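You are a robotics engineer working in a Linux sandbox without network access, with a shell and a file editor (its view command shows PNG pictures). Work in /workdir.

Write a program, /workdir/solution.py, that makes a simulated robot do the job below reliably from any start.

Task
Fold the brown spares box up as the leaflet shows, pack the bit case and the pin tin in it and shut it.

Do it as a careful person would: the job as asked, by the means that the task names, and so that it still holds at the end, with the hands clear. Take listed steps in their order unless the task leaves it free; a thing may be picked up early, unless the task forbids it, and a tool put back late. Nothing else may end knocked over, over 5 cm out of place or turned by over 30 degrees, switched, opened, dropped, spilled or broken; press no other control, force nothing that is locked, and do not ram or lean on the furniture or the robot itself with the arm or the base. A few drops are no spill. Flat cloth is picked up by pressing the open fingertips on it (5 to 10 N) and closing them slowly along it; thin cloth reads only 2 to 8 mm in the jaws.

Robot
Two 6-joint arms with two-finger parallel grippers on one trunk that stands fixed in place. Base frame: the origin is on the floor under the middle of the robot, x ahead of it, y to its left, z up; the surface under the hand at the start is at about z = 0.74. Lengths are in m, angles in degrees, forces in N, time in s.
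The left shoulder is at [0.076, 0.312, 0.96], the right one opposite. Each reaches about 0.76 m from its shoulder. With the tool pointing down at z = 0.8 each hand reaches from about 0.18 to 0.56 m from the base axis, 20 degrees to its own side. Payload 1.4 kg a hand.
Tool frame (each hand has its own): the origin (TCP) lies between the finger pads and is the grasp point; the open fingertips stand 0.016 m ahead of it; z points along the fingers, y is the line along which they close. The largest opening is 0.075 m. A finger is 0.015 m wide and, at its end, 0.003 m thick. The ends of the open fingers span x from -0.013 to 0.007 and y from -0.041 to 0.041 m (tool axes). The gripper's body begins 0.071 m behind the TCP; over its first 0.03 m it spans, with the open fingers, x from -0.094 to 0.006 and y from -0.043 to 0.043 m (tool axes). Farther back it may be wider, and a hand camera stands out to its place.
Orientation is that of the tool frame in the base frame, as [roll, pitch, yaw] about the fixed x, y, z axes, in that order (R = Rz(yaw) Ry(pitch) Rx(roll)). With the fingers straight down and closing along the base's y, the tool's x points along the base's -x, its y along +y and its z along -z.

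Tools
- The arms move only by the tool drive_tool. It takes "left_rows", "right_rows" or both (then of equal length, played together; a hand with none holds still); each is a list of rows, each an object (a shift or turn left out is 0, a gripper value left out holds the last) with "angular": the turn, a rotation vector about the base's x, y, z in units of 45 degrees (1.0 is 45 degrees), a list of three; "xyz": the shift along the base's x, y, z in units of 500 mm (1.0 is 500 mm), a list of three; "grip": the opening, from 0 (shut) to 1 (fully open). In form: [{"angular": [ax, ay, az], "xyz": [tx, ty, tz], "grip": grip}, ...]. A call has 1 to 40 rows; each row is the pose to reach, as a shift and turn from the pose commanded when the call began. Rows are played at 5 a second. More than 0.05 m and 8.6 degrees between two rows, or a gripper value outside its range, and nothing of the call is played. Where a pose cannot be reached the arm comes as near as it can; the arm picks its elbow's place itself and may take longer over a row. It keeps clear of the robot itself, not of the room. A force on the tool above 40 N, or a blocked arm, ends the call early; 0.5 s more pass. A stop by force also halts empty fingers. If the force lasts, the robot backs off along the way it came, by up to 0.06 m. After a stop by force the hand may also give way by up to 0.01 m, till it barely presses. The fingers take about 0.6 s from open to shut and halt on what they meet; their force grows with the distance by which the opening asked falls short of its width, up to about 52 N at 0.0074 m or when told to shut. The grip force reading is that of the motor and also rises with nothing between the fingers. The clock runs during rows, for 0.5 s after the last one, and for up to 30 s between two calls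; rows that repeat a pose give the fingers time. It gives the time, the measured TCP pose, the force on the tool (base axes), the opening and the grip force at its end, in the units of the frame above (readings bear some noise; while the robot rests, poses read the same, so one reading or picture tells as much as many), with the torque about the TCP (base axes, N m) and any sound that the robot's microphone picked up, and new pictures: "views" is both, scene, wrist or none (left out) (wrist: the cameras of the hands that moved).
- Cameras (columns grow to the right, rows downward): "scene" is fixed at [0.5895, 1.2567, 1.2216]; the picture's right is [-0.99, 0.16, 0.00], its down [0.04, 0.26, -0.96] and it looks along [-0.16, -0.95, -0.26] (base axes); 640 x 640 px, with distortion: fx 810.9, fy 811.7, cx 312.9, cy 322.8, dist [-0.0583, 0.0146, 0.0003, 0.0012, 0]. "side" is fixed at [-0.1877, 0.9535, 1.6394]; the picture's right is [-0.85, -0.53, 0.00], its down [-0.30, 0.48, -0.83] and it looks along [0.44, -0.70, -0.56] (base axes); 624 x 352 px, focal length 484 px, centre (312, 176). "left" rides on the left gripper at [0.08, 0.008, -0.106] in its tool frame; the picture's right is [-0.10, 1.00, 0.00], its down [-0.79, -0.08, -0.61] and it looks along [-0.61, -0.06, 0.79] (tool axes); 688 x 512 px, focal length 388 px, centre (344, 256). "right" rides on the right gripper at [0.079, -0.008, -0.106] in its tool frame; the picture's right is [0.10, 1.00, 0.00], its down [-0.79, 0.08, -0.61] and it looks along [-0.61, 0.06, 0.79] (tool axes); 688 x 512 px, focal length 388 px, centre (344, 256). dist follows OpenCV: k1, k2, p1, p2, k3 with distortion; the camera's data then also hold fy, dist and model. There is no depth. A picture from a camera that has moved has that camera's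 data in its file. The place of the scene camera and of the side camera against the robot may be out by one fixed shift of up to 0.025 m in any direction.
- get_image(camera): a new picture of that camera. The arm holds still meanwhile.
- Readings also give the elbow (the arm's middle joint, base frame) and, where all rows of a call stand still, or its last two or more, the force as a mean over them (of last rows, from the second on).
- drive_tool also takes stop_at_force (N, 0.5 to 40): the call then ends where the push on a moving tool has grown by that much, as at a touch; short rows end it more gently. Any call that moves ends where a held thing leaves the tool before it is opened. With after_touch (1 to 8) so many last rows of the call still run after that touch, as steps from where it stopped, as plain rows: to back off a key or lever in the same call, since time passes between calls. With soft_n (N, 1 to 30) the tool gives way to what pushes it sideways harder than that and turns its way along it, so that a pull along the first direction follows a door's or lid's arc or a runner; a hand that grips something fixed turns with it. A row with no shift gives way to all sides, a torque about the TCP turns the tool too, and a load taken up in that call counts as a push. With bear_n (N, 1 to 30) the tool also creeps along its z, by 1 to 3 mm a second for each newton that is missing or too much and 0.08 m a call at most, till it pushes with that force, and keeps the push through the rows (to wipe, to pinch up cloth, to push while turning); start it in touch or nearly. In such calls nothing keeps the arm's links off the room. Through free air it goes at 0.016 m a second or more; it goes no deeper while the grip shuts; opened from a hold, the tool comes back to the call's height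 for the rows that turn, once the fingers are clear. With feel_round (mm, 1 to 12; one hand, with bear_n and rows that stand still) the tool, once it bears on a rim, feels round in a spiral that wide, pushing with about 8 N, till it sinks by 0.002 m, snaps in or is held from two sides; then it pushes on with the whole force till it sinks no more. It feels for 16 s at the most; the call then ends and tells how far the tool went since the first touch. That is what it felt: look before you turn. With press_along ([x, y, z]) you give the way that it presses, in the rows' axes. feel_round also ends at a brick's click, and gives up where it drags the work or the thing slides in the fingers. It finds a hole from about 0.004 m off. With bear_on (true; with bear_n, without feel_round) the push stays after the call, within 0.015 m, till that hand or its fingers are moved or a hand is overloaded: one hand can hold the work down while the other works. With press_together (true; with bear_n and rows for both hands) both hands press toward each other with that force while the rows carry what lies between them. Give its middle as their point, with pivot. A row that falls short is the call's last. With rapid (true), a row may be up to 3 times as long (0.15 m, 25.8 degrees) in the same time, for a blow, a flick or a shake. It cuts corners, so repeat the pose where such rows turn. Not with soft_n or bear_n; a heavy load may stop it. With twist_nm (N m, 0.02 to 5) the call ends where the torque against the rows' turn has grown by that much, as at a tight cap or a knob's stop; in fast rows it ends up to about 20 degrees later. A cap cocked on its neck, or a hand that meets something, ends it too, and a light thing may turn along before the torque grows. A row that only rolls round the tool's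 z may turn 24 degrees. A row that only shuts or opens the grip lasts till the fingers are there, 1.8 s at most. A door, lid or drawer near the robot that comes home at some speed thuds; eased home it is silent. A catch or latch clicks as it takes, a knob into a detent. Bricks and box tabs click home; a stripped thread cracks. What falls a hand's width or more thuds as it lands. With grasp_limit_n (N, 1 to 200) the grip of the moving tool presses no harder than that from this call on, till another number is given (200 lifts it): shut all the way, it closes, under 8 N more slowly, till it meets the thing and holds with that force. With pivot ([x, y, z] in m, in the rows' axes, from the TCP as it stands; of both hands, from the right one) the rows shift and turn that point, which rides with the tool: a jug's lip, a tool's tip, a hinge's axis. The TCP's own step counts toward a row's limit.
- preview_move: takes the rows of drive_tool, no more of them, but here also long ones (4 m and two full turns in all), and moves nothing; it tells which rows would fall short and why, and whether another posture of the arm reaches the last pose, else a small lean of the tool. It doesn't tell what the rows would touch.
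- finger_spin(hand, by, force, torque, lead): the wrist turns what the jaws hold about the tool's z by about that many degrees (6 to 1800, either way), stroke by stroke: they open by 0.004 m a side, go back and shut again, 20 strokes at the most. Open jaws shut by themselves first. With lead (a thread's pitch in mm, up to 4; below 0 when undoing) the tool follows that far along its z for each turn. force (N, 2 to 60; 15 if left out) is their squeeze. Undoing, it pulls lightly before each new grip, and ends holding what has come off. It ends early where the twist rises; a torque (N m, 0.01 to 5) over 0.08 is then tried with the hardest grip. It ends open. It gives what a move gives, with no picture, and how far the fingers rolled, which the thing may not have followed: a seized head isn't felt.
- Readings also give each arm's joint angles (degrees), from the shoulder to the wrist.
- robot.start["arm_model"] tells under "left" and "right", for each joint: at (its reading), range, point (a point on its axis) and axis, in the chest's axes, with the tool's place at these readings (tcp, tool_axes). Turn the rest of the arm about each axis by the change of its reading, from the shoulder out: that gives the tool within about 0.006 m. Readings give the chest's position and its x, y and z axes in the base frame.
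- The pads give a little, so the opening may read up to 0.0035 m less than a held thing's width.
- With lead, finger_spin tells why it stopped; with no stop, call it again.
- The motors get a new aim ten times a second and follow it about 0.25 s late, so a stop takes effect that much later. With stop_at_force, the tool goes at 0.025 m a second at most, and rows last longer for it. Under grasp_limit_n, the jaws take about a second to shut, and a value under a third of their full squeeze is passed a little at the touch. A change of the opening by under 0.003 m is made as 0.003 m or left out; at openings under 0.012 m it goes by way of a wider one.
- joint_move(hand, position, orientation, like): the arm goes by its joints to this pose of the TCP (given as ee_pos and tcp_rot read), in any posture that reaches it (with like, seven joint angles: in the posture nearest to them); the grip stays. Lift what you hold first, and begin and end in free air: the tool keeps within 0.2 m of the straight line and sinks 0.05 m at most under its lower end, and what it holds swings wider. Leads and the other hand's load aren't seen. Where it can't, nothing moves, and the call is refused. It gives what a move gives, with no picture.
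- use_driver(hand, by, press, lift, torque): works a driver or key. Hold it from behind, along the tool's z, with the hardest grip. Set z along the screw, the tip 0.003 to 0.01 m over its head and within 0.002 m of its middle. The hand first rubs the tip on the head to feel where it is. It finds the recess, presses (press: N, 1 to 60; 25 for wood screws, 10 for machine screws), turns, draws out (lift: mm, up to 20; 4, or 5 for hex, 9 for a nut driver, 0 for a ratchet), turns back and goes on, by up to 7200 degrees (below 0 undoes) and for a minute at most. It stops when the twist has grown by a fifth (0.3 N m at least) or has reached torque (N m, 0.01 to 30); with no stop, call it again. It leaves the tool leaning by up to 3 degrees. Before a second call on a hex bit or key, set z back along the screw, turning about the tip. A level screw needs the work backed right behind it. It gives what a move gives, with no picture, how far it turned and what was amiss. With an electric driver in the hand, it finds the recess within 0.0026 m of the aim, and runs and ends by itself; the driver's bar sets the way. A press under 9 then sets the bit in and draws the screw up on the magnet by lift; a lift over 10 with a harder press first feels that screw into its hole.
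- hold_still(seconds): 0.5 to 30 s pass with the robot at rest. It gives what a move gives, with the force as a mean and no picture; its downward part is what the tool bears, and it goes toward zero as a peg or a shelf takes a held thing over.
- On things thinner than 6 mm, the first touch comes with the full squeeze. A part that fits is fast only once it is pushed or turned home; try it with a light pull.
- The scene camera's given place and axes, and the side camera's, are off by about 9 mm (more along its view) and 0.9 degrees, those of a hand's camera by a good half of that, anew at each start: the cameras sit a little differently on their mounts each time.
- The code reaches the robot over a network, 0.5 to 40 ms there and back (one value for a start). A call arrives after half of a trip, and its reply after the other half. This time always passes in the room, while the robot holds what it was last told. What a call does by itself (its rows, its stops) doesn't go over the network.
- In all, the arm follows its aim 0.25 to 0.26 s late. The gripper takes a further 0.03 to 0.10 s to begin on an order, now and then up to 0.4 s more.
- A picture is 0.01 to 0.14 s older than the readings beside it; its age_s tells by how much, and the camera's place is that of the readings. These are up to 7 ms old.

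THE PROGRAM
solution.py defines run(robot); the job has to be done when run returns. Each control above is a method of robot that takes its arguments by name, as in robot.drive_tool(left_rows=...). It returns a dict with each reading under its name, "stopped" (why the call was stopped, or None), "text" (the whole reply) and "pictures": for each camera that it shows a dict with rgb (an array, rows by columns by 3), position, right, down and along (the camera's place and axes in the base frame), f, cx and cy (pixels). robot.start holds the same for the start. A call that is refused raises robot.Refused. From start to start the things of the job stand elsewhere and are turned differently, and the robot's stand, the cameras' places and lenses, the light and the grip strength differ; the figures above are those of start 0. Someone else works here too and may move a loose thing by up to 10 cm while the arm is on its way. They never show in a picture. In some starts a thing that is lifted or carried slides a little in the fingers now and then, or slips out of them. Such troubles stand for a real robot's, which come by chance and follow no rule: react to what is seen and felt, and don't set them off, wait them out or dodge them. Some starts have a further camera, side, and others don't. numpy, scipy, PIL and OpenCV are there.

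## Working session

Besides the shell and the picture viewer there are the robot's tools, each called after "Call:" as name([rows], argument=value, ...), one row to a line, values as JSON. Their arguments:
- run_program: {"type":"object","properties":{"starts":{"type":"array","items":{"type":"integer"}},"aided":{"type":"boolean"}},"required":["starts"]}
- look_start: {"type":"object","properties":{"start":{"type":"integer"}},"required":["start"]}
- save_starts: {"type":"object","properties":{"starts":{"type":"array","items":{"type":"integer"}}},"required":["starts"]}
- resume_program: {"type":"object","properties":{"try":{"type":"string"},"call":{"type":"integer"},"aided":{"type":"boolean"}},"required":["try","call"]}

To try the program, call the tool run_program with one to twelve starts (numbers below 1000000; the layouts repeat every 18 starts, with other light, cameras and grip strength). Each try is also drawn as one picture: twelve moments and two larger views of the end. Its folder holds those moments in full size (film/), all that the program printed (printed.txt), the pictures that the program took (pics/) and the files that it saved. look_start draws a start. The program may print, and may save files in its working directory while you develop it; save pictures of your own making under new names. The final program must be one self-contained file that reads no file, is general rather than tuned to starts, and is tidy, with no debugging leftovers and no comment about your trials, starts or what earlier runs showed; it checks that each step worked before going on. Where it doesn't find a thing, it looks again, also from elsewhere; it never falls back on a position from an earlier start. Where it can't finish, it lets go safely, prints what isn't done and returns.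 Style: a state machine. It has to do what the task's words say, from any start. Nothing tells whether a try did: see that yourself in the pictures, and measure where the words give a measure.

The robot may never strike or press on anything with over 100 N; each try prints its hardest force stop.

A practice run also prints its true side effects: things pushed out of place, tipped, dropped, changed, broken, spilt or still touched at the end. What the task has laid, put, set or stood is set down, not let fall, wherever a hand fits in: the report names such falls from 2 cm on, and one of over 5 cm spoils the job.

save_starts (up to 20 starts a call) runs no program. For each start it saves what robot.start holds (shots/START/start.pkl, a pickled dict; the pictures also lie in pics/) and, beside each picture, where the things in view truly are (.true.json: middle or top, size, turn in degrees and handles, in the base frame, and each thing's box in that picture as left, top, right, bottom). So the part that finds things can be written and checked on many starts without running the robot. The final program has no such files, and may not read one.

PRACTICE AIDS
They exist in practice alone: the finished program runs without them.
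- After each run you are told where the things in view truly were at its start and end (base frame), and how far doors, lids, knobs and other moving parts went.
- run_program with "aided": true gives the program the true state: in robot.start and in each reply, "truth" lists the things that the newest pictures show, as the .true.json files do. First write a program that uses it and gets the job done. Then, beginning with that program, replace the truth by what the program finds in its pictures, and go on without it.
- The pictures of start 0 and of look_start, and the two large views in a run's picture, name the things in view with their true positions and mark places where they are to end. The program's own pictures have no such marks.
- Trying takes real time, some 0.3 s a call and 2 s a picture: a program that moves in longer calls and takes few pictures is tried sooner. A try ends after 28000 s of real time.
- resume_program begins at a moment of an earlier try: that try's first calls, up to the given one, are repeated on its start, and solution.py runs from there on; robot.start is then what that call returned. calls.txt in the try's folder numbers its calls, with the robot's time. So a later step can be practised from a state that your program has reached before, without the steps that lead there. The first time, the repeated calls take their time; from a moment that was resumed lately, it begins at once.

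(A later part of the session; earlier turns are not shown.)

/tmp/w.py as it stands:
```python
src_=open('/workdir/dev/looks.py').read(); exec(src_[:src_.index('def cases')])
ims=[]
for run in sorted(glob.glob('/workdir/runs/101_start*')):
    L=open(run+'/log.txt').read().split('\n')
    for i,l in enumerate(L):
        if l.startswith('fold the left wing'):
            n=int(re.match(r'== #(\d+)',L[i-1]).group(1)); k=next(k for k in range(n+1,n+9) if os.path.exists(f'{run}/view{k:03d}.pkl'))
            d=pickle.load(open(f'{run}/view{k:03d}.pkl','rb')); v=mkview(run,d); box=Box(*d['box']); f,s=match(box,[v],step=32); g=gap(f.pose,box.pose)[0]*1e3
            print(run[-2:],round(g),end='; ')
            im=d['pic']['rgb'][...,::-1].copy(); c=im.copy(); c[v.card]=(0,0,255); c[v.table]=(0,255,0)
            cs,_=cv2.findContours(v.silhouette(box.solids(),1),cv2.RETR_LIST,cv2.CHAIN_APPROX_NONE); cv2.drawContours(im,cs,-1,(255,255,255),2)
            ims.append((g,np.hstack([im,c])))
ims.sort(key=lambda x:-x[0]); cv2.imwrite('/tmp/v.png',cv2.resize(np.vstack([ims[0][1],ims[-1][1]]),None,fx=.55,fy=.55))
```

```bash
cd /workdir; cat src/7_pack* src/4_see*
```

```text
# ---------------------------------------------------------------- packing

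SLOTS = {"bit case": -35, "pin tin": 37}                  # v of each item's place in the box
HOMES = {"left": (0.35, 0.34), "right": (0.35, -0.11)}    # where each hand has things best in reach
PACKING_LEANS = (15, 7, 22, 29)                           # those that keep the hand off lid and front
HOVER, LOW, HIGH = 70, 14, 53                             # heights of looking, carrying and passing the walls, mm


def raised(where, mm):
    return pose(p=Z * mm * MM) @ where


def holding(where, lean):
    """The open jaws across an item."""
    return touch(where, (0, 0, 3.5 + 7 * sin(lean)), hand(0, lean), WIDE - 3)


class Packer(Bench):
    """The moves that fetch the items, park them and put them in the box. A plan is
    the hand to use, its waypoints from hovering over the item on, and the skill to use them."""

    def packed(self, name):
        if name not in self.items:
            return False
        u, v, _ = apply(inv(self.box.pose), item_solid(name, self.items[name])).T / MM
        v = v * np.sign(SLOTS[name])
        return self.box["top"] > 30 and -54 < u.min() and u.max() < 58 and -8 < v.min() and v.max() < 81

    def in_the_way(self, name, zone):
        return name in self.items and (footprint([item_solid(name, self.items[name])]) & zone).any()

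    def hands_for(self, name):
        return sorted(SIDES, key=lambda side: np.linalg.norm(self.items[name][:2, 3] - self.rig[side].points[0, :2]))

    def clear(self, name, poses, height):
        """Whether the item can pass through these poses at this height (mm)."""
        solids = self.box.solids() + [item_solid(other, self.items[other]) for other in self.items if other != name]
        blocked = footprint([solid for solid in solids if solid[:, 2].max() > TABLE + (height - 4) * MM])
        blocked = (distance_to(blocked) < 0.008) | (self.room < 0.008)
        blocked &= distance_to(footprint([item_solid(name, poses[0])])) > 0.008
        swept = [item_solid(name, blend(a, b, s)) for a, b in zip(poses, poses[1:]) for s in np.linspace(0, 1, 12)]
        return not (footprint(swept) & blocked).any()

    def grips(self, side, where, leans, avoid):
        """An item's poses, either way round, and the leans in which this hand can take it."""
        for lean, flip in product(leans, (0, 180)):
            way = holding(where @ pose(turn(Z, flip)), lean)
            if self.fits(side, [way, way.up(HOVER)], avoid):
                yield where @ pose(turn(Z, flip)), lean

    def plan_packing(self, name):
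        avoid = self.obstacles(name)
        for side in self.hands_for(name):
            slot, over, beside = (self.box.pose @ pose(p=np.array(spot) * MM) for spot in
                                  ((0, SLOTS[name], CARD), (-8, SLOTS[name], HIGH), (10, SIDES[side] * 155, 0)))
            for where, lean in self.grips(side, self.items[name], PACKING_LEANS, avoid):
                if np.abs(apply(inv(self.box.pose), where[:3, 3])[:2]).max() < SIDE_FOLD * MM:
                    route = [raised(where, HIGH)]
                else:
                    height = LOW if self.clear(name, [where, beside], LOW) else HIGH
                    route = [raised(where, height), raised(beside, height), raised(beside, HIGH)]
                ways = [holding(stop, lean) for stop in (*route, over, raised(slot, 32), slot)]
                narrow = [way.opened(ITEMS[name][1]) for way in ways]
                if self.fits(side, narrow[:-2], avoid) and self.fits(side, narrow[-3:]):
                    ways = [holding(where, lean).up(HOVER), holding(where, lean), *ways]
                    return side, ways, partial(self.carry, into_box=True)
        return self.plan_parking(name, footprint([]))

    def plan_parking(self, name, zone):
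        """Take the item as near to a hand's home as can be, outside the zone: carried, or else towed."""
        avoid, start = self.obstacles(name), self.items[name]
        others = [item_solid(other, self.items[other]) for other in self.items if other != name]
        space = np.min([distance_to(footprint(self.box.solids() + others)), distance_to(zone) + 0.02, self.room], 0)
        for side in self.hands_for(name):
            spots = np.array(list(product(np.arange(0.23, 0.58, 0.02), np.arange(-0.45, 0.55, 0.02))))
            spots = spots[(look_up(space, spots) > 0.065) & (SIDES[side] * (spots[:, 1] - self.box.pose[1, 3]) > 0)]
            spots = sorted(spots, key=lambda spot: np.linalg.norm(spot - HOMES[side]))
            for where, lean in self.grips(side, start, (15, 5, 27, 38), avoid):
                for spot, turned in product(spots[:25], (0, 40, -40, 80, -80)):
                    end = on_table(*spot, self.rig[side].facing(spot) + turned)
                    ways = [holding(where, lean).up(HOVER)] + [holding(stop, lean) for stop in
                                                               (where, raised(where, LOW), raised(end, LOW), end)]
                    if (self.fits(side, [holding(end, 15).up(HOVER), holding(end, 15)], avoid)
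                            and self.clear(name, [where, end], LOW) and self.fits(side, ways[2:], avoid)):
                        return side, ways, self.carry
            ends = (on_table(*spot, yaw_of(start)) for spot in spots if np.linalg.norm(spot - start[:2, 3]) > 0.03)
            ends = islice((end for end in ends if self.clear(name, [start, end], 0)), 25)
            for end in sorted(ends, key=lambda end: not any(self.grips(side, end, PACKING_LEANS[:2], avoid))):
                facing = self.rig[side].facing(start[:3, 3])
                for lean, turned, aside in product((20, 32, 42), (0, 60, -60), (0, 35, -35)):
                    a, b = (touch(pose(p=stop[:3, 3]), (0, 0, ITEMS[name][2] + 2),
                                  hand(facing + turned, slope, facing + aside))
                            for stop, slope in ((start, lean), (end, 20)))
                    ways = [a.up(HOVER).opened(WIDE), a, b, b.up(HOVER).opened(WIDE)]
                    if self.fits(side, [a]) and self.fits(side, ways, avoid):
                        return side, ways, self.tow
        raise Trouble(f"no way to take the {name}")

    def sight(self, name, side):
        """Note the item from where the hand is or else from either side of there; forget it if it isn't seen."""
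        way, avoid = self.risen(side), self.obstacles()
        misfit = self.note_item(name, [self.rig.view(side)])
        for turned in (60, -60):
            path = [way, way.up(30), way.up(30).moved(about(way.pose[:3, 3], Z, turned))]
            if misfit > 16 and self.fits(side, path, avoid):
                self.play({side: path}, hold=0.4)
                misfit = self.note_item(name, [self.rig.view(side)])
                self.play({side: path[::-1]})
        if misfit > 16:
            self.items.pop(name)
            raise Trouble(f"the {name} is not where it was")

    def move(self, name, plan):
        """Hover over the item until a picture from there bears the plan out, and follow that."""
        for _ in range(4):
            (side, ways, skill), expected = plan(), self.items[name]
            self.park(OTHER[side])
            self.travel({side: ways[0]})
            self.sight(name, side)
            for found in (self.items[name], self.items[name] @ pose(turn(Z, 180))):
                distance, angle = gap(found, expected)
                if distance < 0.009 and angle < 8:
                    skill(name, side, [way.moved(found @ inv(expected)) for way in ways[:2]] + ways[2:])
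                    return self.sight(name, side)
        raise Trouble(f"no steady view of the {name}")

    def carry(self, name, side, ways, into_box=False):
        """Grip the item at the second waypoint and let it go at the last."""
        width, arm = ITEMS[name][1], self.rig[side]
        pick, *path = (way.opened(width - 16) for way in ways[1:])
        self.play({side: ways[:2]}, 0.12)
        self.play({side: [pick]}, hold=0.8, grasp_limit_n=30)
        held = arm.opening
        if abs(held - width) > 6:
            raise Trouble(f"the {name} is not in the jaws")
        try:
            for way in path:
                if into_box and way is path[-2]:
                    self.confirm(side)
                self.play({side: [way]}, 0.04 if way is path[-1] else 0.14, carrying=True)
                if arm.opening < width - 6:
                    raise Trouble(f"the {name} has slipped out")
        except Trouble:
            self.items.pop(name)
            if arm.opening > width - 6:
                self.put_back(side, pick)
            raise
        loose = ways[-1].opened(held + 10)
        self.play({side: [loose, loose, loose.up(25), loose.up(HOVER).opened(held + 20)]}, grasp_limit_n=FULL_GRIP)

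    def put_back(self, side, pick):
        """Take what the hand holds back to where it was picked up, and lower it until it rests on something."""
        self.rig.relax(side)
        now, over = self.rig[side].way.opened(pick.opening), pick.up(HIGH + CARD)
        self.play({side: [now.up((over.pose - now.pose)[2, 3] / MM), over]}, carrying=True)
        self.play({side: [pick]}, 0.03, carrying=True, stop_at_force=8)

    def tow(self, name, side, ways):
        _, a, b, away = ways
        self.haul({side: [a, b]}, 8)
        self.play({side: [away]}, 0.12)

    def find(self, name):
        """Look for an item: over the whole table, then from close by at each part of it."""
        if self.note_item(name, self.survey()) < 30:
            return
        for side, spot in product(SIDES, product((0.3, 0.58), (0.12, 0.36))):
            target = np.array(spot) * (1, SIDES[side])
            way = viewpoint(target, self.rig[side].facing(target), 0.5 * target[0] - 0.05, 0.36)
            if self.fits(side, [way], self.obstacles()):
                self.park(OTHER[side])
                self.travel({side: way})
                if self.note_item(name, [self.rig.view(side)]) < 30:
                    return


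# ---------------------------------------------------------------- seeing

COARSE = 4                          # pixels to a cell of the coarse search
CELL = 0.004                        # the table map's cell (m), ...
MAP_FROM, MAP_SHAPE = np.array([0.05, -0.6]), (210, 300)   # ... its first cell and its size
TABLE_HUE = np.array([-0.13, -0.17])                       # log(red / green) and log(blue / green) in white light
ITEMS = {"bit case": (74.0, 46.0, 18.0), "pin tin": (62.0, 42.0, 18.0)}


class View:
    """A hand camera's picture, sorted by colour, with the joint readings it was taken at.
    The camera's colour cast is taken from how it shows the green table."""

    def __init__(self, picture, arm, q):
        self.arm, self.q, self.eye = arm, q, arm.eye(q)
        self.f, self.centre = picture["f"], np.array([picture["cx"], picture["cy"]])
        red, green, blue = cv2.split(cv2.GaussianBlur(picture["rgb"].astype(np.float32), (0, 0), 0.9) + 4)
        warm, cool, lit = np.log(red / green), np.log(blue / green), np.maximum(red, np.maximum(green, blue))
        greenish = (warm < 0.02) & (cool > -0.6) & (warm + cool < -0.16) & (lit > 50)
        if greenish.mean() > 0.05:
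            arm.casts.append([np.median(warm[greenish]), np.median(cool[greenish])] - TABLE_HUE)
        cast = np.median(arm.casts, 0) if arm.casts else (0, 0)
        warm, cool = warm - cast[0], cool - cast[1]
        self.warmth = green * np.expm1(warm)
        self.table = (warm < -0.04) & (cool > -0.55) & (cool < 0.08) & (lit > 35)
        self.card = (warm > 0.115) & (cool > -0.12 - 2.1 * warm) & (cool < -0.12 - 0.6 * warm) & (lit > 55)
        self.colour = {"bit case": (cool > 0.16) & (warm < -0.08) & (lit > 40),
                       "pin tin": (cool < -0.95) & (cool < -3.2 * warm) & (warm > 0.03) & (lit > 60)}
        self.glare = ~self.table & (lit > np.median(lit[greenish] if greenish.any() else lit)) | (lit > 240)
        self.votes = cv2.resize(self.card.astype(np.float32) - self.table, None, fx=1 / COARSE, fy=1 / COARSE,
                                interpolation=cv2.INTER_AREA)

    def project(self, points):
        seen = apply(inv(self.eye), points)
        return seen[..., :2] / np.maximum(seen[..., 2:], 0.02) * self.f + self.centre

    def silhouette(self, solids, scale):
        mask = np.zeros([round(n * scale) for n in self.table.shape], np.uint8)
        pixels = np.round(((self.project(np.vstack(solids)) + 0.5) * scale - 0.5) * 16).astype(np.int32)
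        for corners in np.split(pixels, np.cumsum([len(solid) for solid in solids])[:-1]):
            cv2.fillConvexPoly(mask, cv2.convexHull(corners), 1, shift=4)
        return mask

    def sample(self, image, pixels, scale=1):
        at = (pixels + 0.5) * scale - 0.5
        return map_coordinates(image.astype(np.float32), [at[..., 1], at[..., 0]], order=1)

    def mapped(self, mask, height=0.0):
        """A mask of the picture as a map of the level plane so high above the table."""
        cells = MAP_FROM + np.moveaxis(np.indices(MAP_SHAPE), 0, -1) * CELL
        return self.sample(mask, self.project(np.dstack([cells, np.full(MAP_SHAPE, TABLE + height)]))) > 0.5

    def unproject(self, pixels, height):
        rays = np.c_[(pixels - self.centre) / self.f, np.ones(len(pixels))] @ self.eye[:3, :3].T
        return self.eye[:3, 3] + rays * (TABLE + height - self.eye[2, 3]) / np.minimum(rays[:, 2:], -0.05)


def match(box, views, creases=(), step=16.0):
    """Shift the box and bend the given creases until its silhouette covers the most card
    and the least table. Gives the box and its score."""
    expected = box

    def score(trial):
        solids = trial.solids()
        covered = sum(view.votes[view.silhouette(solids, 1 / COARSE) > 0].sum() for view in views)
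        return covered - sum(min(abs(trial[name] - expected[name]), 30) for name in creases)

    best = score(box)
    while step > 1.5:
        middle = np.vstack(box.solids()).mean(0)
        trials = []
        for s in (step, -step):
            trials += [box.at(pose(p=axis * s * MM) @ box.pose) for axis in (X, Y)]
            trials += [box.at(about(middle, Z, s / 2) @ box.pose)]
            trials += [box.bent({name: np.clip(box[name] + k * s, 0, 105)}) for name in creases for k in (1, 4)]
        scores = [score(trial) for trial in trials]
        if max(scores) > best:
            box, best = trials[np.argmax(scores)], max(scores)
        else:
            step /= 2
    return box, best


def outline_errors(view, box, reach):
    """Seek the border between card and table within `reach` pixels of the box's outline.
    Gives the edge points, their panels, their normals in the picture and the borders' distances."""
    points, directions, names = box.edges()
    pixels = view.project(points)
    along = view.project(points + directions * MM) - pixels
    normals = along[:, ::-1] * (1, -1) / (np.linalg.norm(along, axis=1, keepdims=True) + 1e-9)
    mask = view.silhouette(box.solids(), 2)
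    outward = view.sample(mask, pixels - 1.2 * normals, 2) - view.sample(mask, pixels + 1.2 * normals, 2)
    keep = (np.abs(outward) > 0.7) & (pixels > 4).all(1) & (pixels < np.array(view.table.shape[::-1]) - 5).all(1)
    normals = normals * np.sign(outward)[:, None]
    points, names, pixels, normals = points[keep], names[keep], pixels[keep], normals[keep]

    steps = np.arange(-reach - 1.5, reach + 1.6, 0.5)
    profile = view.sample(view.warmth, pixels[:, None] + steps[:, None] * normals[:, None])
    drop, steps = profile[:, :-4] - profile[:, 4:], steps[2:-2]
    i = np.clip((drop * np.exp(-0.5 * (steps / reach) ** 2)).argmax(1), 1, len(steps) - 2)
    before, peak, after = (drop[np.arange(len(i)), i + k] for k in (-1, 0, 1))
    errors = steps[i] + 0.25 * np.clip((before - after) / np.minimum(before - 2 * peak + after, -1e-6), -2, 2)
    found = pixels + errors[:, None] * normals
    good = ((peak > 9) & (view.sample(view.table, found + 3 * normals) > 0.5)
            & (view.sample(view.card, found - 3 * normals) + view.sample(view.card, found - 6 * normals) > 0.5))
    return points[good], names[good], normals[good], errors[good]


def refine(box, views, creases=(), free=(0, 1, 5), reaches=(10, 6, 4, 3)):
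    """Fit the box's pose (the `free` ones of three shifts and three turns) and the given creases
    to the borders seen. Gives the box, the number of borders and the share of them that it meets."""
    expected, errors = box, np.zeros(0)
    stiffness = np.r_[np.array([1 / 0.02] * 3 + [1 / 0.1] * 3)[list(free)], [1 / 0.02] * len(creases)] ** 2
    for reach in reaches:
        frames, origin, rates, errors = box.frames(), box.pose[:3, 3], [], []
        for view in views:
            points, names, normals, error = outline_errors(view, box, reach)
            seen = apply(inv(view.eye), points)
            slope = np.c_[normals, -(normals * seen[:, :2]).sum(1) / seen[:, 2]] * view.f / seen[:, 2:]
            slope = slope @ view.eye[:3, :3].T
            columns = [np.c_[slope, np.cross(points - origin, slope)][:, free]]
            for name in creases:
                _, point, axis, _ = PANELS[name]
                lever = points - apply(frames[name], np.r_[point, CARD / 2] * MM)
                moves = np.isin(names, [panel for panel in PANELS if name in lineage(panel)])
                columns.append((moves * (np.cross(lever, slope) @ frames[name][:3, :3] @ axis))[:, None])
            rates.append(np.hstack(columns))
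            errors.append(error)
        rates, errors = np.vstack(rates), np.concatenate(errors)
        if len(errors) < 30:
            return box, len(errors), 0.0
        pull = np.r_[np.zeros(len(free)), [np.radians(expected[name] - box[name]) for name in creases]]
        change = np.zeros(len(pull))
        for _ in range(6):
            weights = 1 / (1 + ((errors - rates @ change) / (reach / 3)) ** 2)
            change = np.linalg.solve(rates.T * weights @ rates + np.diag(stiffness),
                                     rates.T @ (weights * errors) + stiffness * pull)
        errors = errors - rates @ change
        motion = np.zeros(6)
        motion[list(free)] = change[:len(free)]
        box = box.at(pose(expm(motion[3:]) @ box.pose[:3, :3], origin + motion[:3]))
        box = box.bent({name: box[name] + np.degrees(d) for name, d in zip(creases, change[len(free):])})
    return box, len(errors), np.mean(np.abs(errors) < 2.5)


def fitted(guesses, views, creases):
    """The best of the guesses, matched and refined."""
    placed = [match(guess, views)[0] for guess in guesses]
    box = max((match(guess, views, creases) for guess in guesses + placed), key=lambda found: found[1])[0]
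    return refine(box, views, creases)


def search(box, views):
    """The box's pose with nothing known of where it stands, or None if there is no card in sight."""
    seen = [(view.mapped(view.card), view.mapped(view.table)) for view in views]
    cells = sum(card.astype(int) - table for card, table in seen) > 0
    cells[round((0.68 - MAP_FROM[0]) / CELL):] = False
    cells = cv2.morphologyEx(cells.astype(np.uint8), cv2.MORPH_OPEN, np.ones((9, 9), np.uint8))
    count, _, stats, middles = cv2.connectedComponentsWithStats(cells)
    if count < 2:
        return None
    middle = MAP_FROM + middles[1 + stats[1:, cv2.CC_STAT_AREA].argmax()][::-1] * CELL
    offset = pose(p=-np.vstack(box.at(np.eye(4)).solids()).mean(0) * (1, 1, 0))
    return max((match(box.at(on_table(*middle, yaw) @ offset), views, step=32) for yaw in range(0, 360, 45)),
               key=lambda found: found[1])[0]


def patches(colour, glare):
    """The outlines (pixels) of a colour's patches, each without and with the glare that adjoins it."""
    for mask in (colour, colour | glare):
        mask = cv2.morphologyEx(mask.astype(np.uint8), cv2.MORPH_OPEN, np.ones((2, 2), np.uint8))
        labels = cv2.connectedComponents(cv2.dilate(mask, np.ones((9, 9), np.uint8)))[1] * mask
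        for label in 1 + np.flatnonzero(np.bincount(labels[colour])[1:] >= 150):
            yield cv2.convexHull(np.argwhere(labels == label)[:, ::-1].astype(np.float32))[:, 0]


def find_item(name, view):
    """The pose of an item lying on the table (x along its length) and how far its
    outline is from the item's size (mm), or None."""
    length, width, height = ITEMS[name]
    found = []
    for pixels in patches(view.colour[name], view.glare):
        top, waist = ((view.unproject(pixels, h * MM)[:, :2] / MM).astype(np.float32) for h in (height, height / 2))
        area, overlap = cv2.intersectConvexConvex(top, waist)
        if area > 0.3 * length * width:
            middle, size, yaw = cv2.minAreaRect(overlap)
            misfit = abs(max(size) - length) + abs(min(size) - width)
            found.append((on_table(*np.array(middle) * MM, yaw + 90 * (size[0] < size[1])), misfit))
    return min(found, key=lambda item: item[1], default=None)


def item_solid(name, where):
    length, width, height = ITEMS[name]
    return apply(where, np.array(list(product((-length / 2, length / 2), (-width / 2, width / 2), (0, height)))) * MM)


def footprint(solids):
    """The table map's cells under the solids."""
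    cells = np.zeros(MAP_SHAPE, np.uint8)
    for solid in solids:
        corners = np.round((solid[:, 1::-1] - MAP_FROM[::-1]) / CELL).astype(np.int32)
        cv2.fillConvexPoly(cells, cv2.convexHull(corners), 1)
    return cells > 0


def distance_to(cells):
    """Each cell's distance to the given ones (m); negative among them."""
    outside, inside = (cv2.distanceTransform(mask.astype(np.uint8), cv2.DIST_L2, 5) for mask in (~cells, cells))
    return np.clip(outside - inside, -1e3, 1e3) * CELL


def look_up(table_map, points):
    return map_coordinates(table_map, ((points[:, :2] - MAP_FROM) / CELL).T, order=1, mode="nearest")
```

```bash
cd /workdir; ls runs/107_start79/ | head -60; grep -n -i -B3 -A10 "blocked" runs/107_start79/log.txt | cut -c1-260 | head -120
```

```text
calls.txt
film
film.png
log.txt
pics
printed.txt
solution.py
state103.pkl
state114.pkl
state125.pkl
state136.pkl
state156.pkl
state171.pkl
state186.pkl
state206.pkl
state226.pkl
state254.pkl
state266.pkl
state283.pkl
state302.pkl
state321.pkl
state340.pkl
state358.pkl
state373.pkl
state391.pkl
state409.pkl
state427.pkl
state429.pkl
state54.pkl
state67.pkl
state81.pkl
state92.pkl
view002.pkl
view003.pkl
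view005.pkl
view006.pkl
view009.pkl
view011.pkl
view013.pkl
view015.pkl
view017.pkl
view019.pkl
view021.pkl
view023.pkl
view025.pkl
view028.pkl
view030.pkl
view032.pkl
view034.pkl
view036.pkl
view038.pkl
view040.pkl
view042.pkl
view044.pkl
view046.pkl
view047.pkl
view049.pkl
view050.pkl
view052.pkl
view053.pkl
70-== #156 t=285 real=410 bc [ 231.5 -153.6] err[ 3.9 -1.9] -0 pt [344.4 399.2] err[ 2.4 -8.8] 2
71-fold the right ears in
72-  #161 l [-3.6 51.1  3.8] F[ 0  1 23] w0.0/40  box[1 2 0]
73:  #162 >> stopped in row 12 (right hand): the arm was blocked; the commanded pose is now the measured one ['the right wrist leant on something, up to 12 N']
74:  trouble: stopped in row 12 (right hand): the arm was blocked; the commanded pose is now the measured one
75-   refine 441 0.94
76-  #170 t=309 saw [387.4  88.2] -1.0 box[1 1 -1] rs=79/78 rfe=1/-1 rbe=-1/-1 
77-== #171 t=309 real=441 bc [ 231.5 -153.6] err[ 3.9 -1.9] -0 pt [343.7 398.9] err[ 3.2 -8.7] 2
78-fold the right ears in
79-  #176 l [-3.6 52.1  3.1] F[ 0  0 21] w0.0/42  box[1 1 -1]
80:  #177 >> stopped in row 12 (right hand): the arm was blocked; the commanded pose is now the measured one ['the right wrist leant on something, up to 11 N']
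81:  trouble: stopped in row 12 (right hand): the arm was blocked; the commanded pose is now the measured one
82-  #183 rbe=0 box[2 1 -1]
83-   refine 450 0.93
84-  #185 t=333 saw [387.9  88.5] -1.0 box[1 1 -1] rs=79/78 rfe=1/-1 rbe=-1/0 
85-== #186 t=333 real=471 bc [ 231.5 -153.6] err[ 3.9 -1.9] -0 pt [343.8 399.4] err[ 3.  -9.2] 2
86-fold the right ears in
87-  #191 l [-3.  51.5  3.5] F[ 0  0 24] w0.0/41  box[1 1 -1]
88-  #192 >> None ['the right wrist leant on something, up to 10 N']
89-  #193 r [ 66.  -60.   24.3] F[3 2 0] w51.2/1 rbe=98 rs=80 box[1 1 -1]
90-  #194 r [ 31.8 -69.1  16.9] F[2 1 0] w58.2/0 rbe=149 rs=76 box[1 1 -1]
91-  #195 rbe=164 rs=84 box[1 1 -1]
```

```bash
cd /workdir; cat dev/w.py dev/t2.py; cat dev/dry2.py | head -80
```

```text
# ======== dev wrapper
import pickle, os, time
np.set_printoptions(linewidth=200,suppress=True,precision=1)
class Spy:
    NAMES={'front':'front wall','top':'wall top','inner':'inner wall','back':'back wall','flap':'lid flap','left wing':'left lid wing','right wing':'right lid wing'}
    def __init__(s,robot): s.r=robot; s.n=0; s.truth={}; s.start=robot.start; s.Refused=robot.Refused; s.t=0; s.off=None; s.seen={}; s.tr(robot.start)
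    def tr(s,o):
        s.t=o.get('t',s.t)
        for t in o.get('truth') or []: s.truth[t['name'].replace('brown spares box','B')]=t
    def __getattr__(s,k):
        f=getattr(s.r,k)
        def g(**a):
            o=f(**a); s.n+=1; s.tr(o); s.last=o
            if k=='drive_tool':
                extra=[l for l in o['text'].split('\n') if not l.startswith(('t:','left_','right_','chest','head p','left joints allow','right joints allow','stops so far','stopped in'))]
                if extra or o['stopped']: print(f'  #{s.n} >>',o['stopped'],extra)
            return o
        return g
    def ang(s,n): return s.truth.get('B '+s.NAMES.get(n,n),{}).get('now',0)
    def pose(s,n='B'):
        b=s.truth[n]; T=on_table(*b['centre'][:2],b['yaw']+90*(n=='B'))
        return T if s.off is None else s.off@T
    def changes(s):
        o=' '.join(''.join(w[0] for w in k[2:].split())+'=%.0f'%t['now'] for k,t in sorted(s.truth.items()) if 'now' in t and abs(t['now']-s.seen.get(k,0))>=1.5)
        s.seen.update({k:t['now'] for k,t in s.truth.items() if 'now' in t and abs(t['now']-s.seen.get(k,0))>=1.5}); return o
    def boxerr(s,B):
        if 'B' not in s.truth: return ''
        d=inv(B)@s.pose(); return 'box[%.0f %.0f %.0f]'%(*(d[:2,3]*1000),yaw_of(d))+(' t%s'%s.truth['B']['tilt'] if s.truth['B']['tilt'] else '')
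def short(n): return ''.join(w[0] for w in n.split()) if ' ' in n else n
def spy_on(job,spy):
    rig=job.rig; play0=Rig.play; keep=[]
    def play(paths,*a,**k):
        try: return play0(rig,paths,*a,**k)
        finally:
            if job.box is not None and job.calibrated:
                o=[]
                for h in paths:
                    A=rig[h]; T=inv(job.box.pose)@A.tool
                    if T[2,3]<.17 and (VERBOSE or A.way.push.any()): o.append(f"{h[0]} {apply(T,A.way.point)*1000} F{np.round(job.box.pose[:3,:3].T@spy.last[h+'_force']).astype(int)} w{A.opening:.1f}/{spy.last[h+'_gripper_force']:.0f}")
                c=spy.changes()
                if o or c: print(f'  #{spy.n}',*o,c,spy.boxerr(job.box.pose))
    job.play=rig.play=play
    def view(side):
        v=Rig.view(rig,side); p=spy.last['pictures'][side]
        pickle.dump(dict(pic={k:p[k] for k in('rgb','f','cx','cy')},eye=v.eye,q=v.q,side=side,truth=spy.truth,off=spy.off,box=job.box and (job.box.pose,job.box.angles)),open(f'view{spy.n:03d}.pkl','wb')); return v
    rig.view=view
    def look(expected=None,*a,**k):
        spy.looks=spy.__dict__.get("looks",0)+1
        r=type(job).look(job,expected,*a,**k); b=job.box
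        print(f'  #{spy.n} t={spy.t:.0f} saw {b.pose[:2,3]*1000} {yaw_of(b.pose):.1f}',spy.boxerr(b.pose),' '.join(f'{short(n)}={b[n]:.0f}/{spy.ang(n):.0f}' for n in expected or ()),spy.changes()); return r
    job.look=look
def save(job,spy):
    d={k:v for k,v in job.__dict__.items() if k not in('rig','play','look','box','states','attempt')}
    arms={h:{**a.__dict__,'way':a.way.__dict__} for h,a in job.rig.arms.items()}
    pickle.dump(dict(d=d,arms=arms,box=job.box and job.box.__dict__,clicks=job.rig.clicks,spy={k:getattr(spy,k) for k in('n','truth','off','seen')}),open(f'state{spy.n}.pkl','wb'))
def load(job,spy,f):
    S=pickle.load(open(f,'rb')); job.__dict__.update(S['d']); job.rig.clicks=S.get('clicks',0); job.box=Box(**S['box']); spy.__dict__.update(S['spy'])
    for h,a in S['arms'].items(): a['mount_error']=a['mount_error'] if a['mount_error'].ndim==2 else twist(a['mount_error']); job.rig[h].__dict__.update(a); job.rig[h].way=Way(**a['way']); job.rig[h].adrift=False
_print=print; LOG=open('log.txt','w',buffering=1)
def print(*a,**k): _print(*a,file=LOG,**k)
class Stop(Exception): pass
_refine=refine
def refine(*a,**k):
    r=_refine(*a,**k)
    if 'free' not in k: print('   refine',r[1],round(r[2],2))
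    return r
_rf=robust_fit
def robust_fit(res,sp):
    x=_rf(res,sp); f=res(x); print('cal rms %.2f mean %.2f'%(f.std(),np.abs(f).mean()),len(f)//6,*[v for a in x[3:].reshape(2,18) for v in (a[:3]*1e3,np.degrees(a[6:12]),a[12:15]*1e3)]); return x
def run(robot):
    spy=Spy(robot)
    if RESUME: spy.start=pickle.load(open('/workdir/shots/1/start.pkl','rb'))
    job=Job(spy); spy_on(job,spy); t0=time.time()
    if RESUME: load(job,spy,RESUME)
    def states():
        if job.calibrated and spy.off is None and 'B' in spy.truth: spy.off=job.box.pose@inv(spy.pose()); print('off',(job.box.pose-inv(spy.off)@job.box.pose)[:2,3]*1000,round(yaw_of(spy.off),1))
        if job.calibrated and SCENE and spy.__dict__.get('shot')!=spy.n:
            a=spy.truth.get('box leaflet'); spy.get_image(camera='scene'); spy.shot=spy.n; b=spy.truth.get('box leaflet')
            if a and b and a['centre']!=b['centre']: print('  trouble: LEAFLET',a['centre'],b['centre'])
        if job.calibrated: save(job,spy)
        for st in Job.states(job):
            if not st.done and spy.__dict__.get('shown')!=spy.n:
                spy.shown=spy.n
                print(f'== #{spy.n} t={spy.t:.0f} real={time.time()-t0:.0f}',*[f'{short(n)} {w[:2,3]*1000}'+(f' err{(inv(spy.pose(n))@w)[:2,3]*1000} {(yaw_of(inv(spy.pose(n))@w)+90)%180-90:.0f}' if n in spy.truth else '') for n,w in job.items.items()])
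                if STOP and re.search(STOP,st.name): raise Stop()
                again=spy.__dict__.get('prev')==st.name and not st.name.startswith(('put','move','pack')); spy.prev=st.name
                spy.troubles=spy.__dict__.get('troubles',0)+again
                if spy.troubles>=MAXT: raise Stop()
            yield st
    job.states=states
    def attempt(action,*a):
        ok=Job.attempt(job,action,*a); spy.troubles=getattr(spy,'troubles',0)+(not ok) if 'troubles' in spy.__dict__ else int(not ok)
        if spy.troubles>=MAXT: raise Stop()
        return ok
    job.attempt=attempt
    try: job.run()
    except Stop: pass
    _print('calls',spy.n,'real',round(time.time()-t0),'troubles',spy.__dict__.get('troubles'),open('log.txt').read().split('\n')[-2][:200])
# kinematic dry run of the whole machine on a saved start
import sys,glob,json,pickle,time
exec(''.join(open(f).read() for f in sorted(glob.glob('/workdir/src/[1-9]_*.py'))))
np.set_printoptions(linewidth=200,suppress=True,precision=1)
def truth(s):
    T={}
    for f in glob.glob(f'/workdir/shots/{s}/pics/*.true.json'):
        for t in json.load(open(f))['things']: T[t['name']]=t
    return T
import os
if 'TP' in os.environ: TRAY_PLACE=on_table(*eval(os.environ['TP']))
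class R: pass
def dry(s,verbose=True,shift=None):
    r=R(); r.start=pickle.load(open(f'/workdir/shots/{s}/start.pkl','rb')); J=Job(r); T=truth(s)
    b=T['brown spares box']; J.box=Box(on_table(*b['centre'][:2],b['yaw']+90)); J.calibrated=True
    for n in ITEMS: J.items[n]=on_table(*T[n]['centre'][:2],T[n]['yaw']) if n in T else on_table(.45,.4)
    e=T.get('box leaflet',dict(centre=(.6,-.55),yaw=-90)); E=on_table(*e['centre'][:2],e['yaw']+90)
    x,y=MAP_FROM[:,None,None]+np.indices(MAP_SHAPE)*CELL
    J.room=distance_to(footprint([apply(E,np.array(list(product((-.1,.3),(-.21,.21),(0,)))))])|(x>max(.65,max(w[0,3] for w in J.items.values())+.06)))
    easel=cKDTree(apply(E,np.array([(-.1+.58*z+d,y,z) for z in np.arange(0,.27,.01) for y in np.arange(-.21,.211,.01) for d in (0,.03,.06)])))
    for h in SIDES: J.rig[h].way=parked(h); J.rig[h].aim=J.rig[h].ik(parked(h).pose)[0]
    st={}; zone=[]; clock=[0]
    def low(k,v):
        if v<st.get(k,(9e9,))[0]: st[k]=(v,st['n'])
    def play(paths,speed=.1,spin=35,hold=.2,**k):
        st['n']=st.get('n',0)+1; rows=J.rig.rows(paths,speed,spin); n=len(next(iter(rows.values()))); clock[0]+=n/5+hold+.5
        for i in range(n):
            for h in paths:
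                A=J.rig[h]; w=rows[h][i]; q,m=A.reach(w,A.aim); A.way=w; A.aim=q if m>-60 else A.aim; low(h[0]+'m',m)
            if i%2 and i<n-1: continue
            P={h:J.rig[h].way.hull() for h in SIDES}
            low('gap',cKDTree(P['left']).query(P['right'])[0].min()*1e3)
            for h in paths:
                A=J.rig[h]; jp=A.chain(A.aim)[2]; low('fore',easel.query(np.linspace(jp[2],jp[4],20))[0].min()*1e3-35)
                p=P[h]; low('easel',easel.query(p)[0].min()*1e3); lo=p[p[:,2]<PLATFORM[1]]
                if len(lo): low('deck',(lo[:,0].min()-PLATFORM[0])*1e3)
                low('z',(p[:124,2].min()-TABLE)*1e3); low('wall',(0.65-p[:,0].max())*1e3)
                if st.get('fold'): zone.append(apply(inv(J.box.pose),p[p[:,2]<TABLE+.026]))
                if st.get('travel'): low('air',st['travel'].query(p)[0].min()*1e3)
        J.rig.clicks+=k.get('grasp_limit_n')==24
    J.play=J.rig.play=play
    def travel(ways):
        rt={h:J.route(h,w) for h,w in ways.items()}; st['vias']=st.get('vias',0)+sum(len(x)-2 for x in rt.values())
        play({h:x[:1] for h,x in rt.items()},.2,hold=-.5); st['n']-=1; st['travel']=J.obstacles(); play({h:x[1:] for h,x in rt.items()},.2); st['travel']=None
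    J.travel=J.approach=travel
    def look(exp=None,sides=SIDES):
        J.box=J.box.bent(exp or {}); travel({h:next(J.lookouts(h)) for h in sides})
    J.reached=lambda h:np.array([-63. if J.rig[h].way.opening==0 or h=='right' else 0,0,0]); J.look=look; J.sight=lambda *a:0
    J.grip=lambda h,*a:play({h:[J.rig[h].way.opened(0)]},hold=.6)
    def carry(name,h,ways,into_box=False):
        play({h:ways[:2]+[w.opened(45) for w in ways[2:]]+[ways[-1].up(70)]}); J.items[name]=ways[-1].pose@inv(ways[1].pose)@J.items[name]; J.items[name][2,3]=TABLE; st['did']='carry %s %s %.0f'%(h,J.items[name][:2,3]*1000,yaw_of(J.items[name]))
    def tow(name,h,ways):
        play({h:ways}); J.items[name]=ways[2].pose@inv(ways[1].pose)@J.items[name]; st['did']='tow %s %s'%(h,J.items[name][:2,3]*1000)
    J.carry,J.tow=carry,tow
    for h in SIDES: J.rig[h].opening=69
    tries=Counter()
    while state:=next((x for x in J.states() if not x.done),None):
        tries[state.name]+=1; st.clear(); t0=time.time(); st['fold']=not state.name.startswith(('move','pack','put','shut'))
        if tries[state.name]>4: print('STUCK',state.name); break
        try: state.action(); look(state.angles)
        except Trouble as t: print(s,state.name,'TROUBLE',t); break
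        if shift is not None and state.name.startswith('put'): J.box=J.box.at(J.box.pose@shift)
        bad=min(st.get('lm',(99,))[0],st.get('rm',(99,))[0])<1 or st['gap'][0]<15 or st['easel'][0]<15 or st.get('deck',(9,))[0]<0 or st.get('air',(9,))[0]<6
        if verbose or bad or 'did' in st: print(s,'!!'*int(bad),state.name[:24],st.get('did',''),' '.join('%s=%.0f#%d'%(k,*v) for k,v in sorted(st.items()) if isinstance(v,tuple) and v[0]<{'lm':12,'rm':12}.get(k,30)),'vias',st['vias'],'t%.0f cpu%.1f'%(clock[0],time.time()-t0))
    return np.vstack(zone+[np.zeros((1,3))])*1e3
if __name__=='__main__':
    for s in sys.argv[2:]:
        z=dry(int(s),sys.argv[1]=='v')
        if sys.argv[1]=='v': print(cv2.approxPolyDP(cv2.convexHull(z[:,:2].astype('f4')),6,True)[:,0].round().tolist())
```

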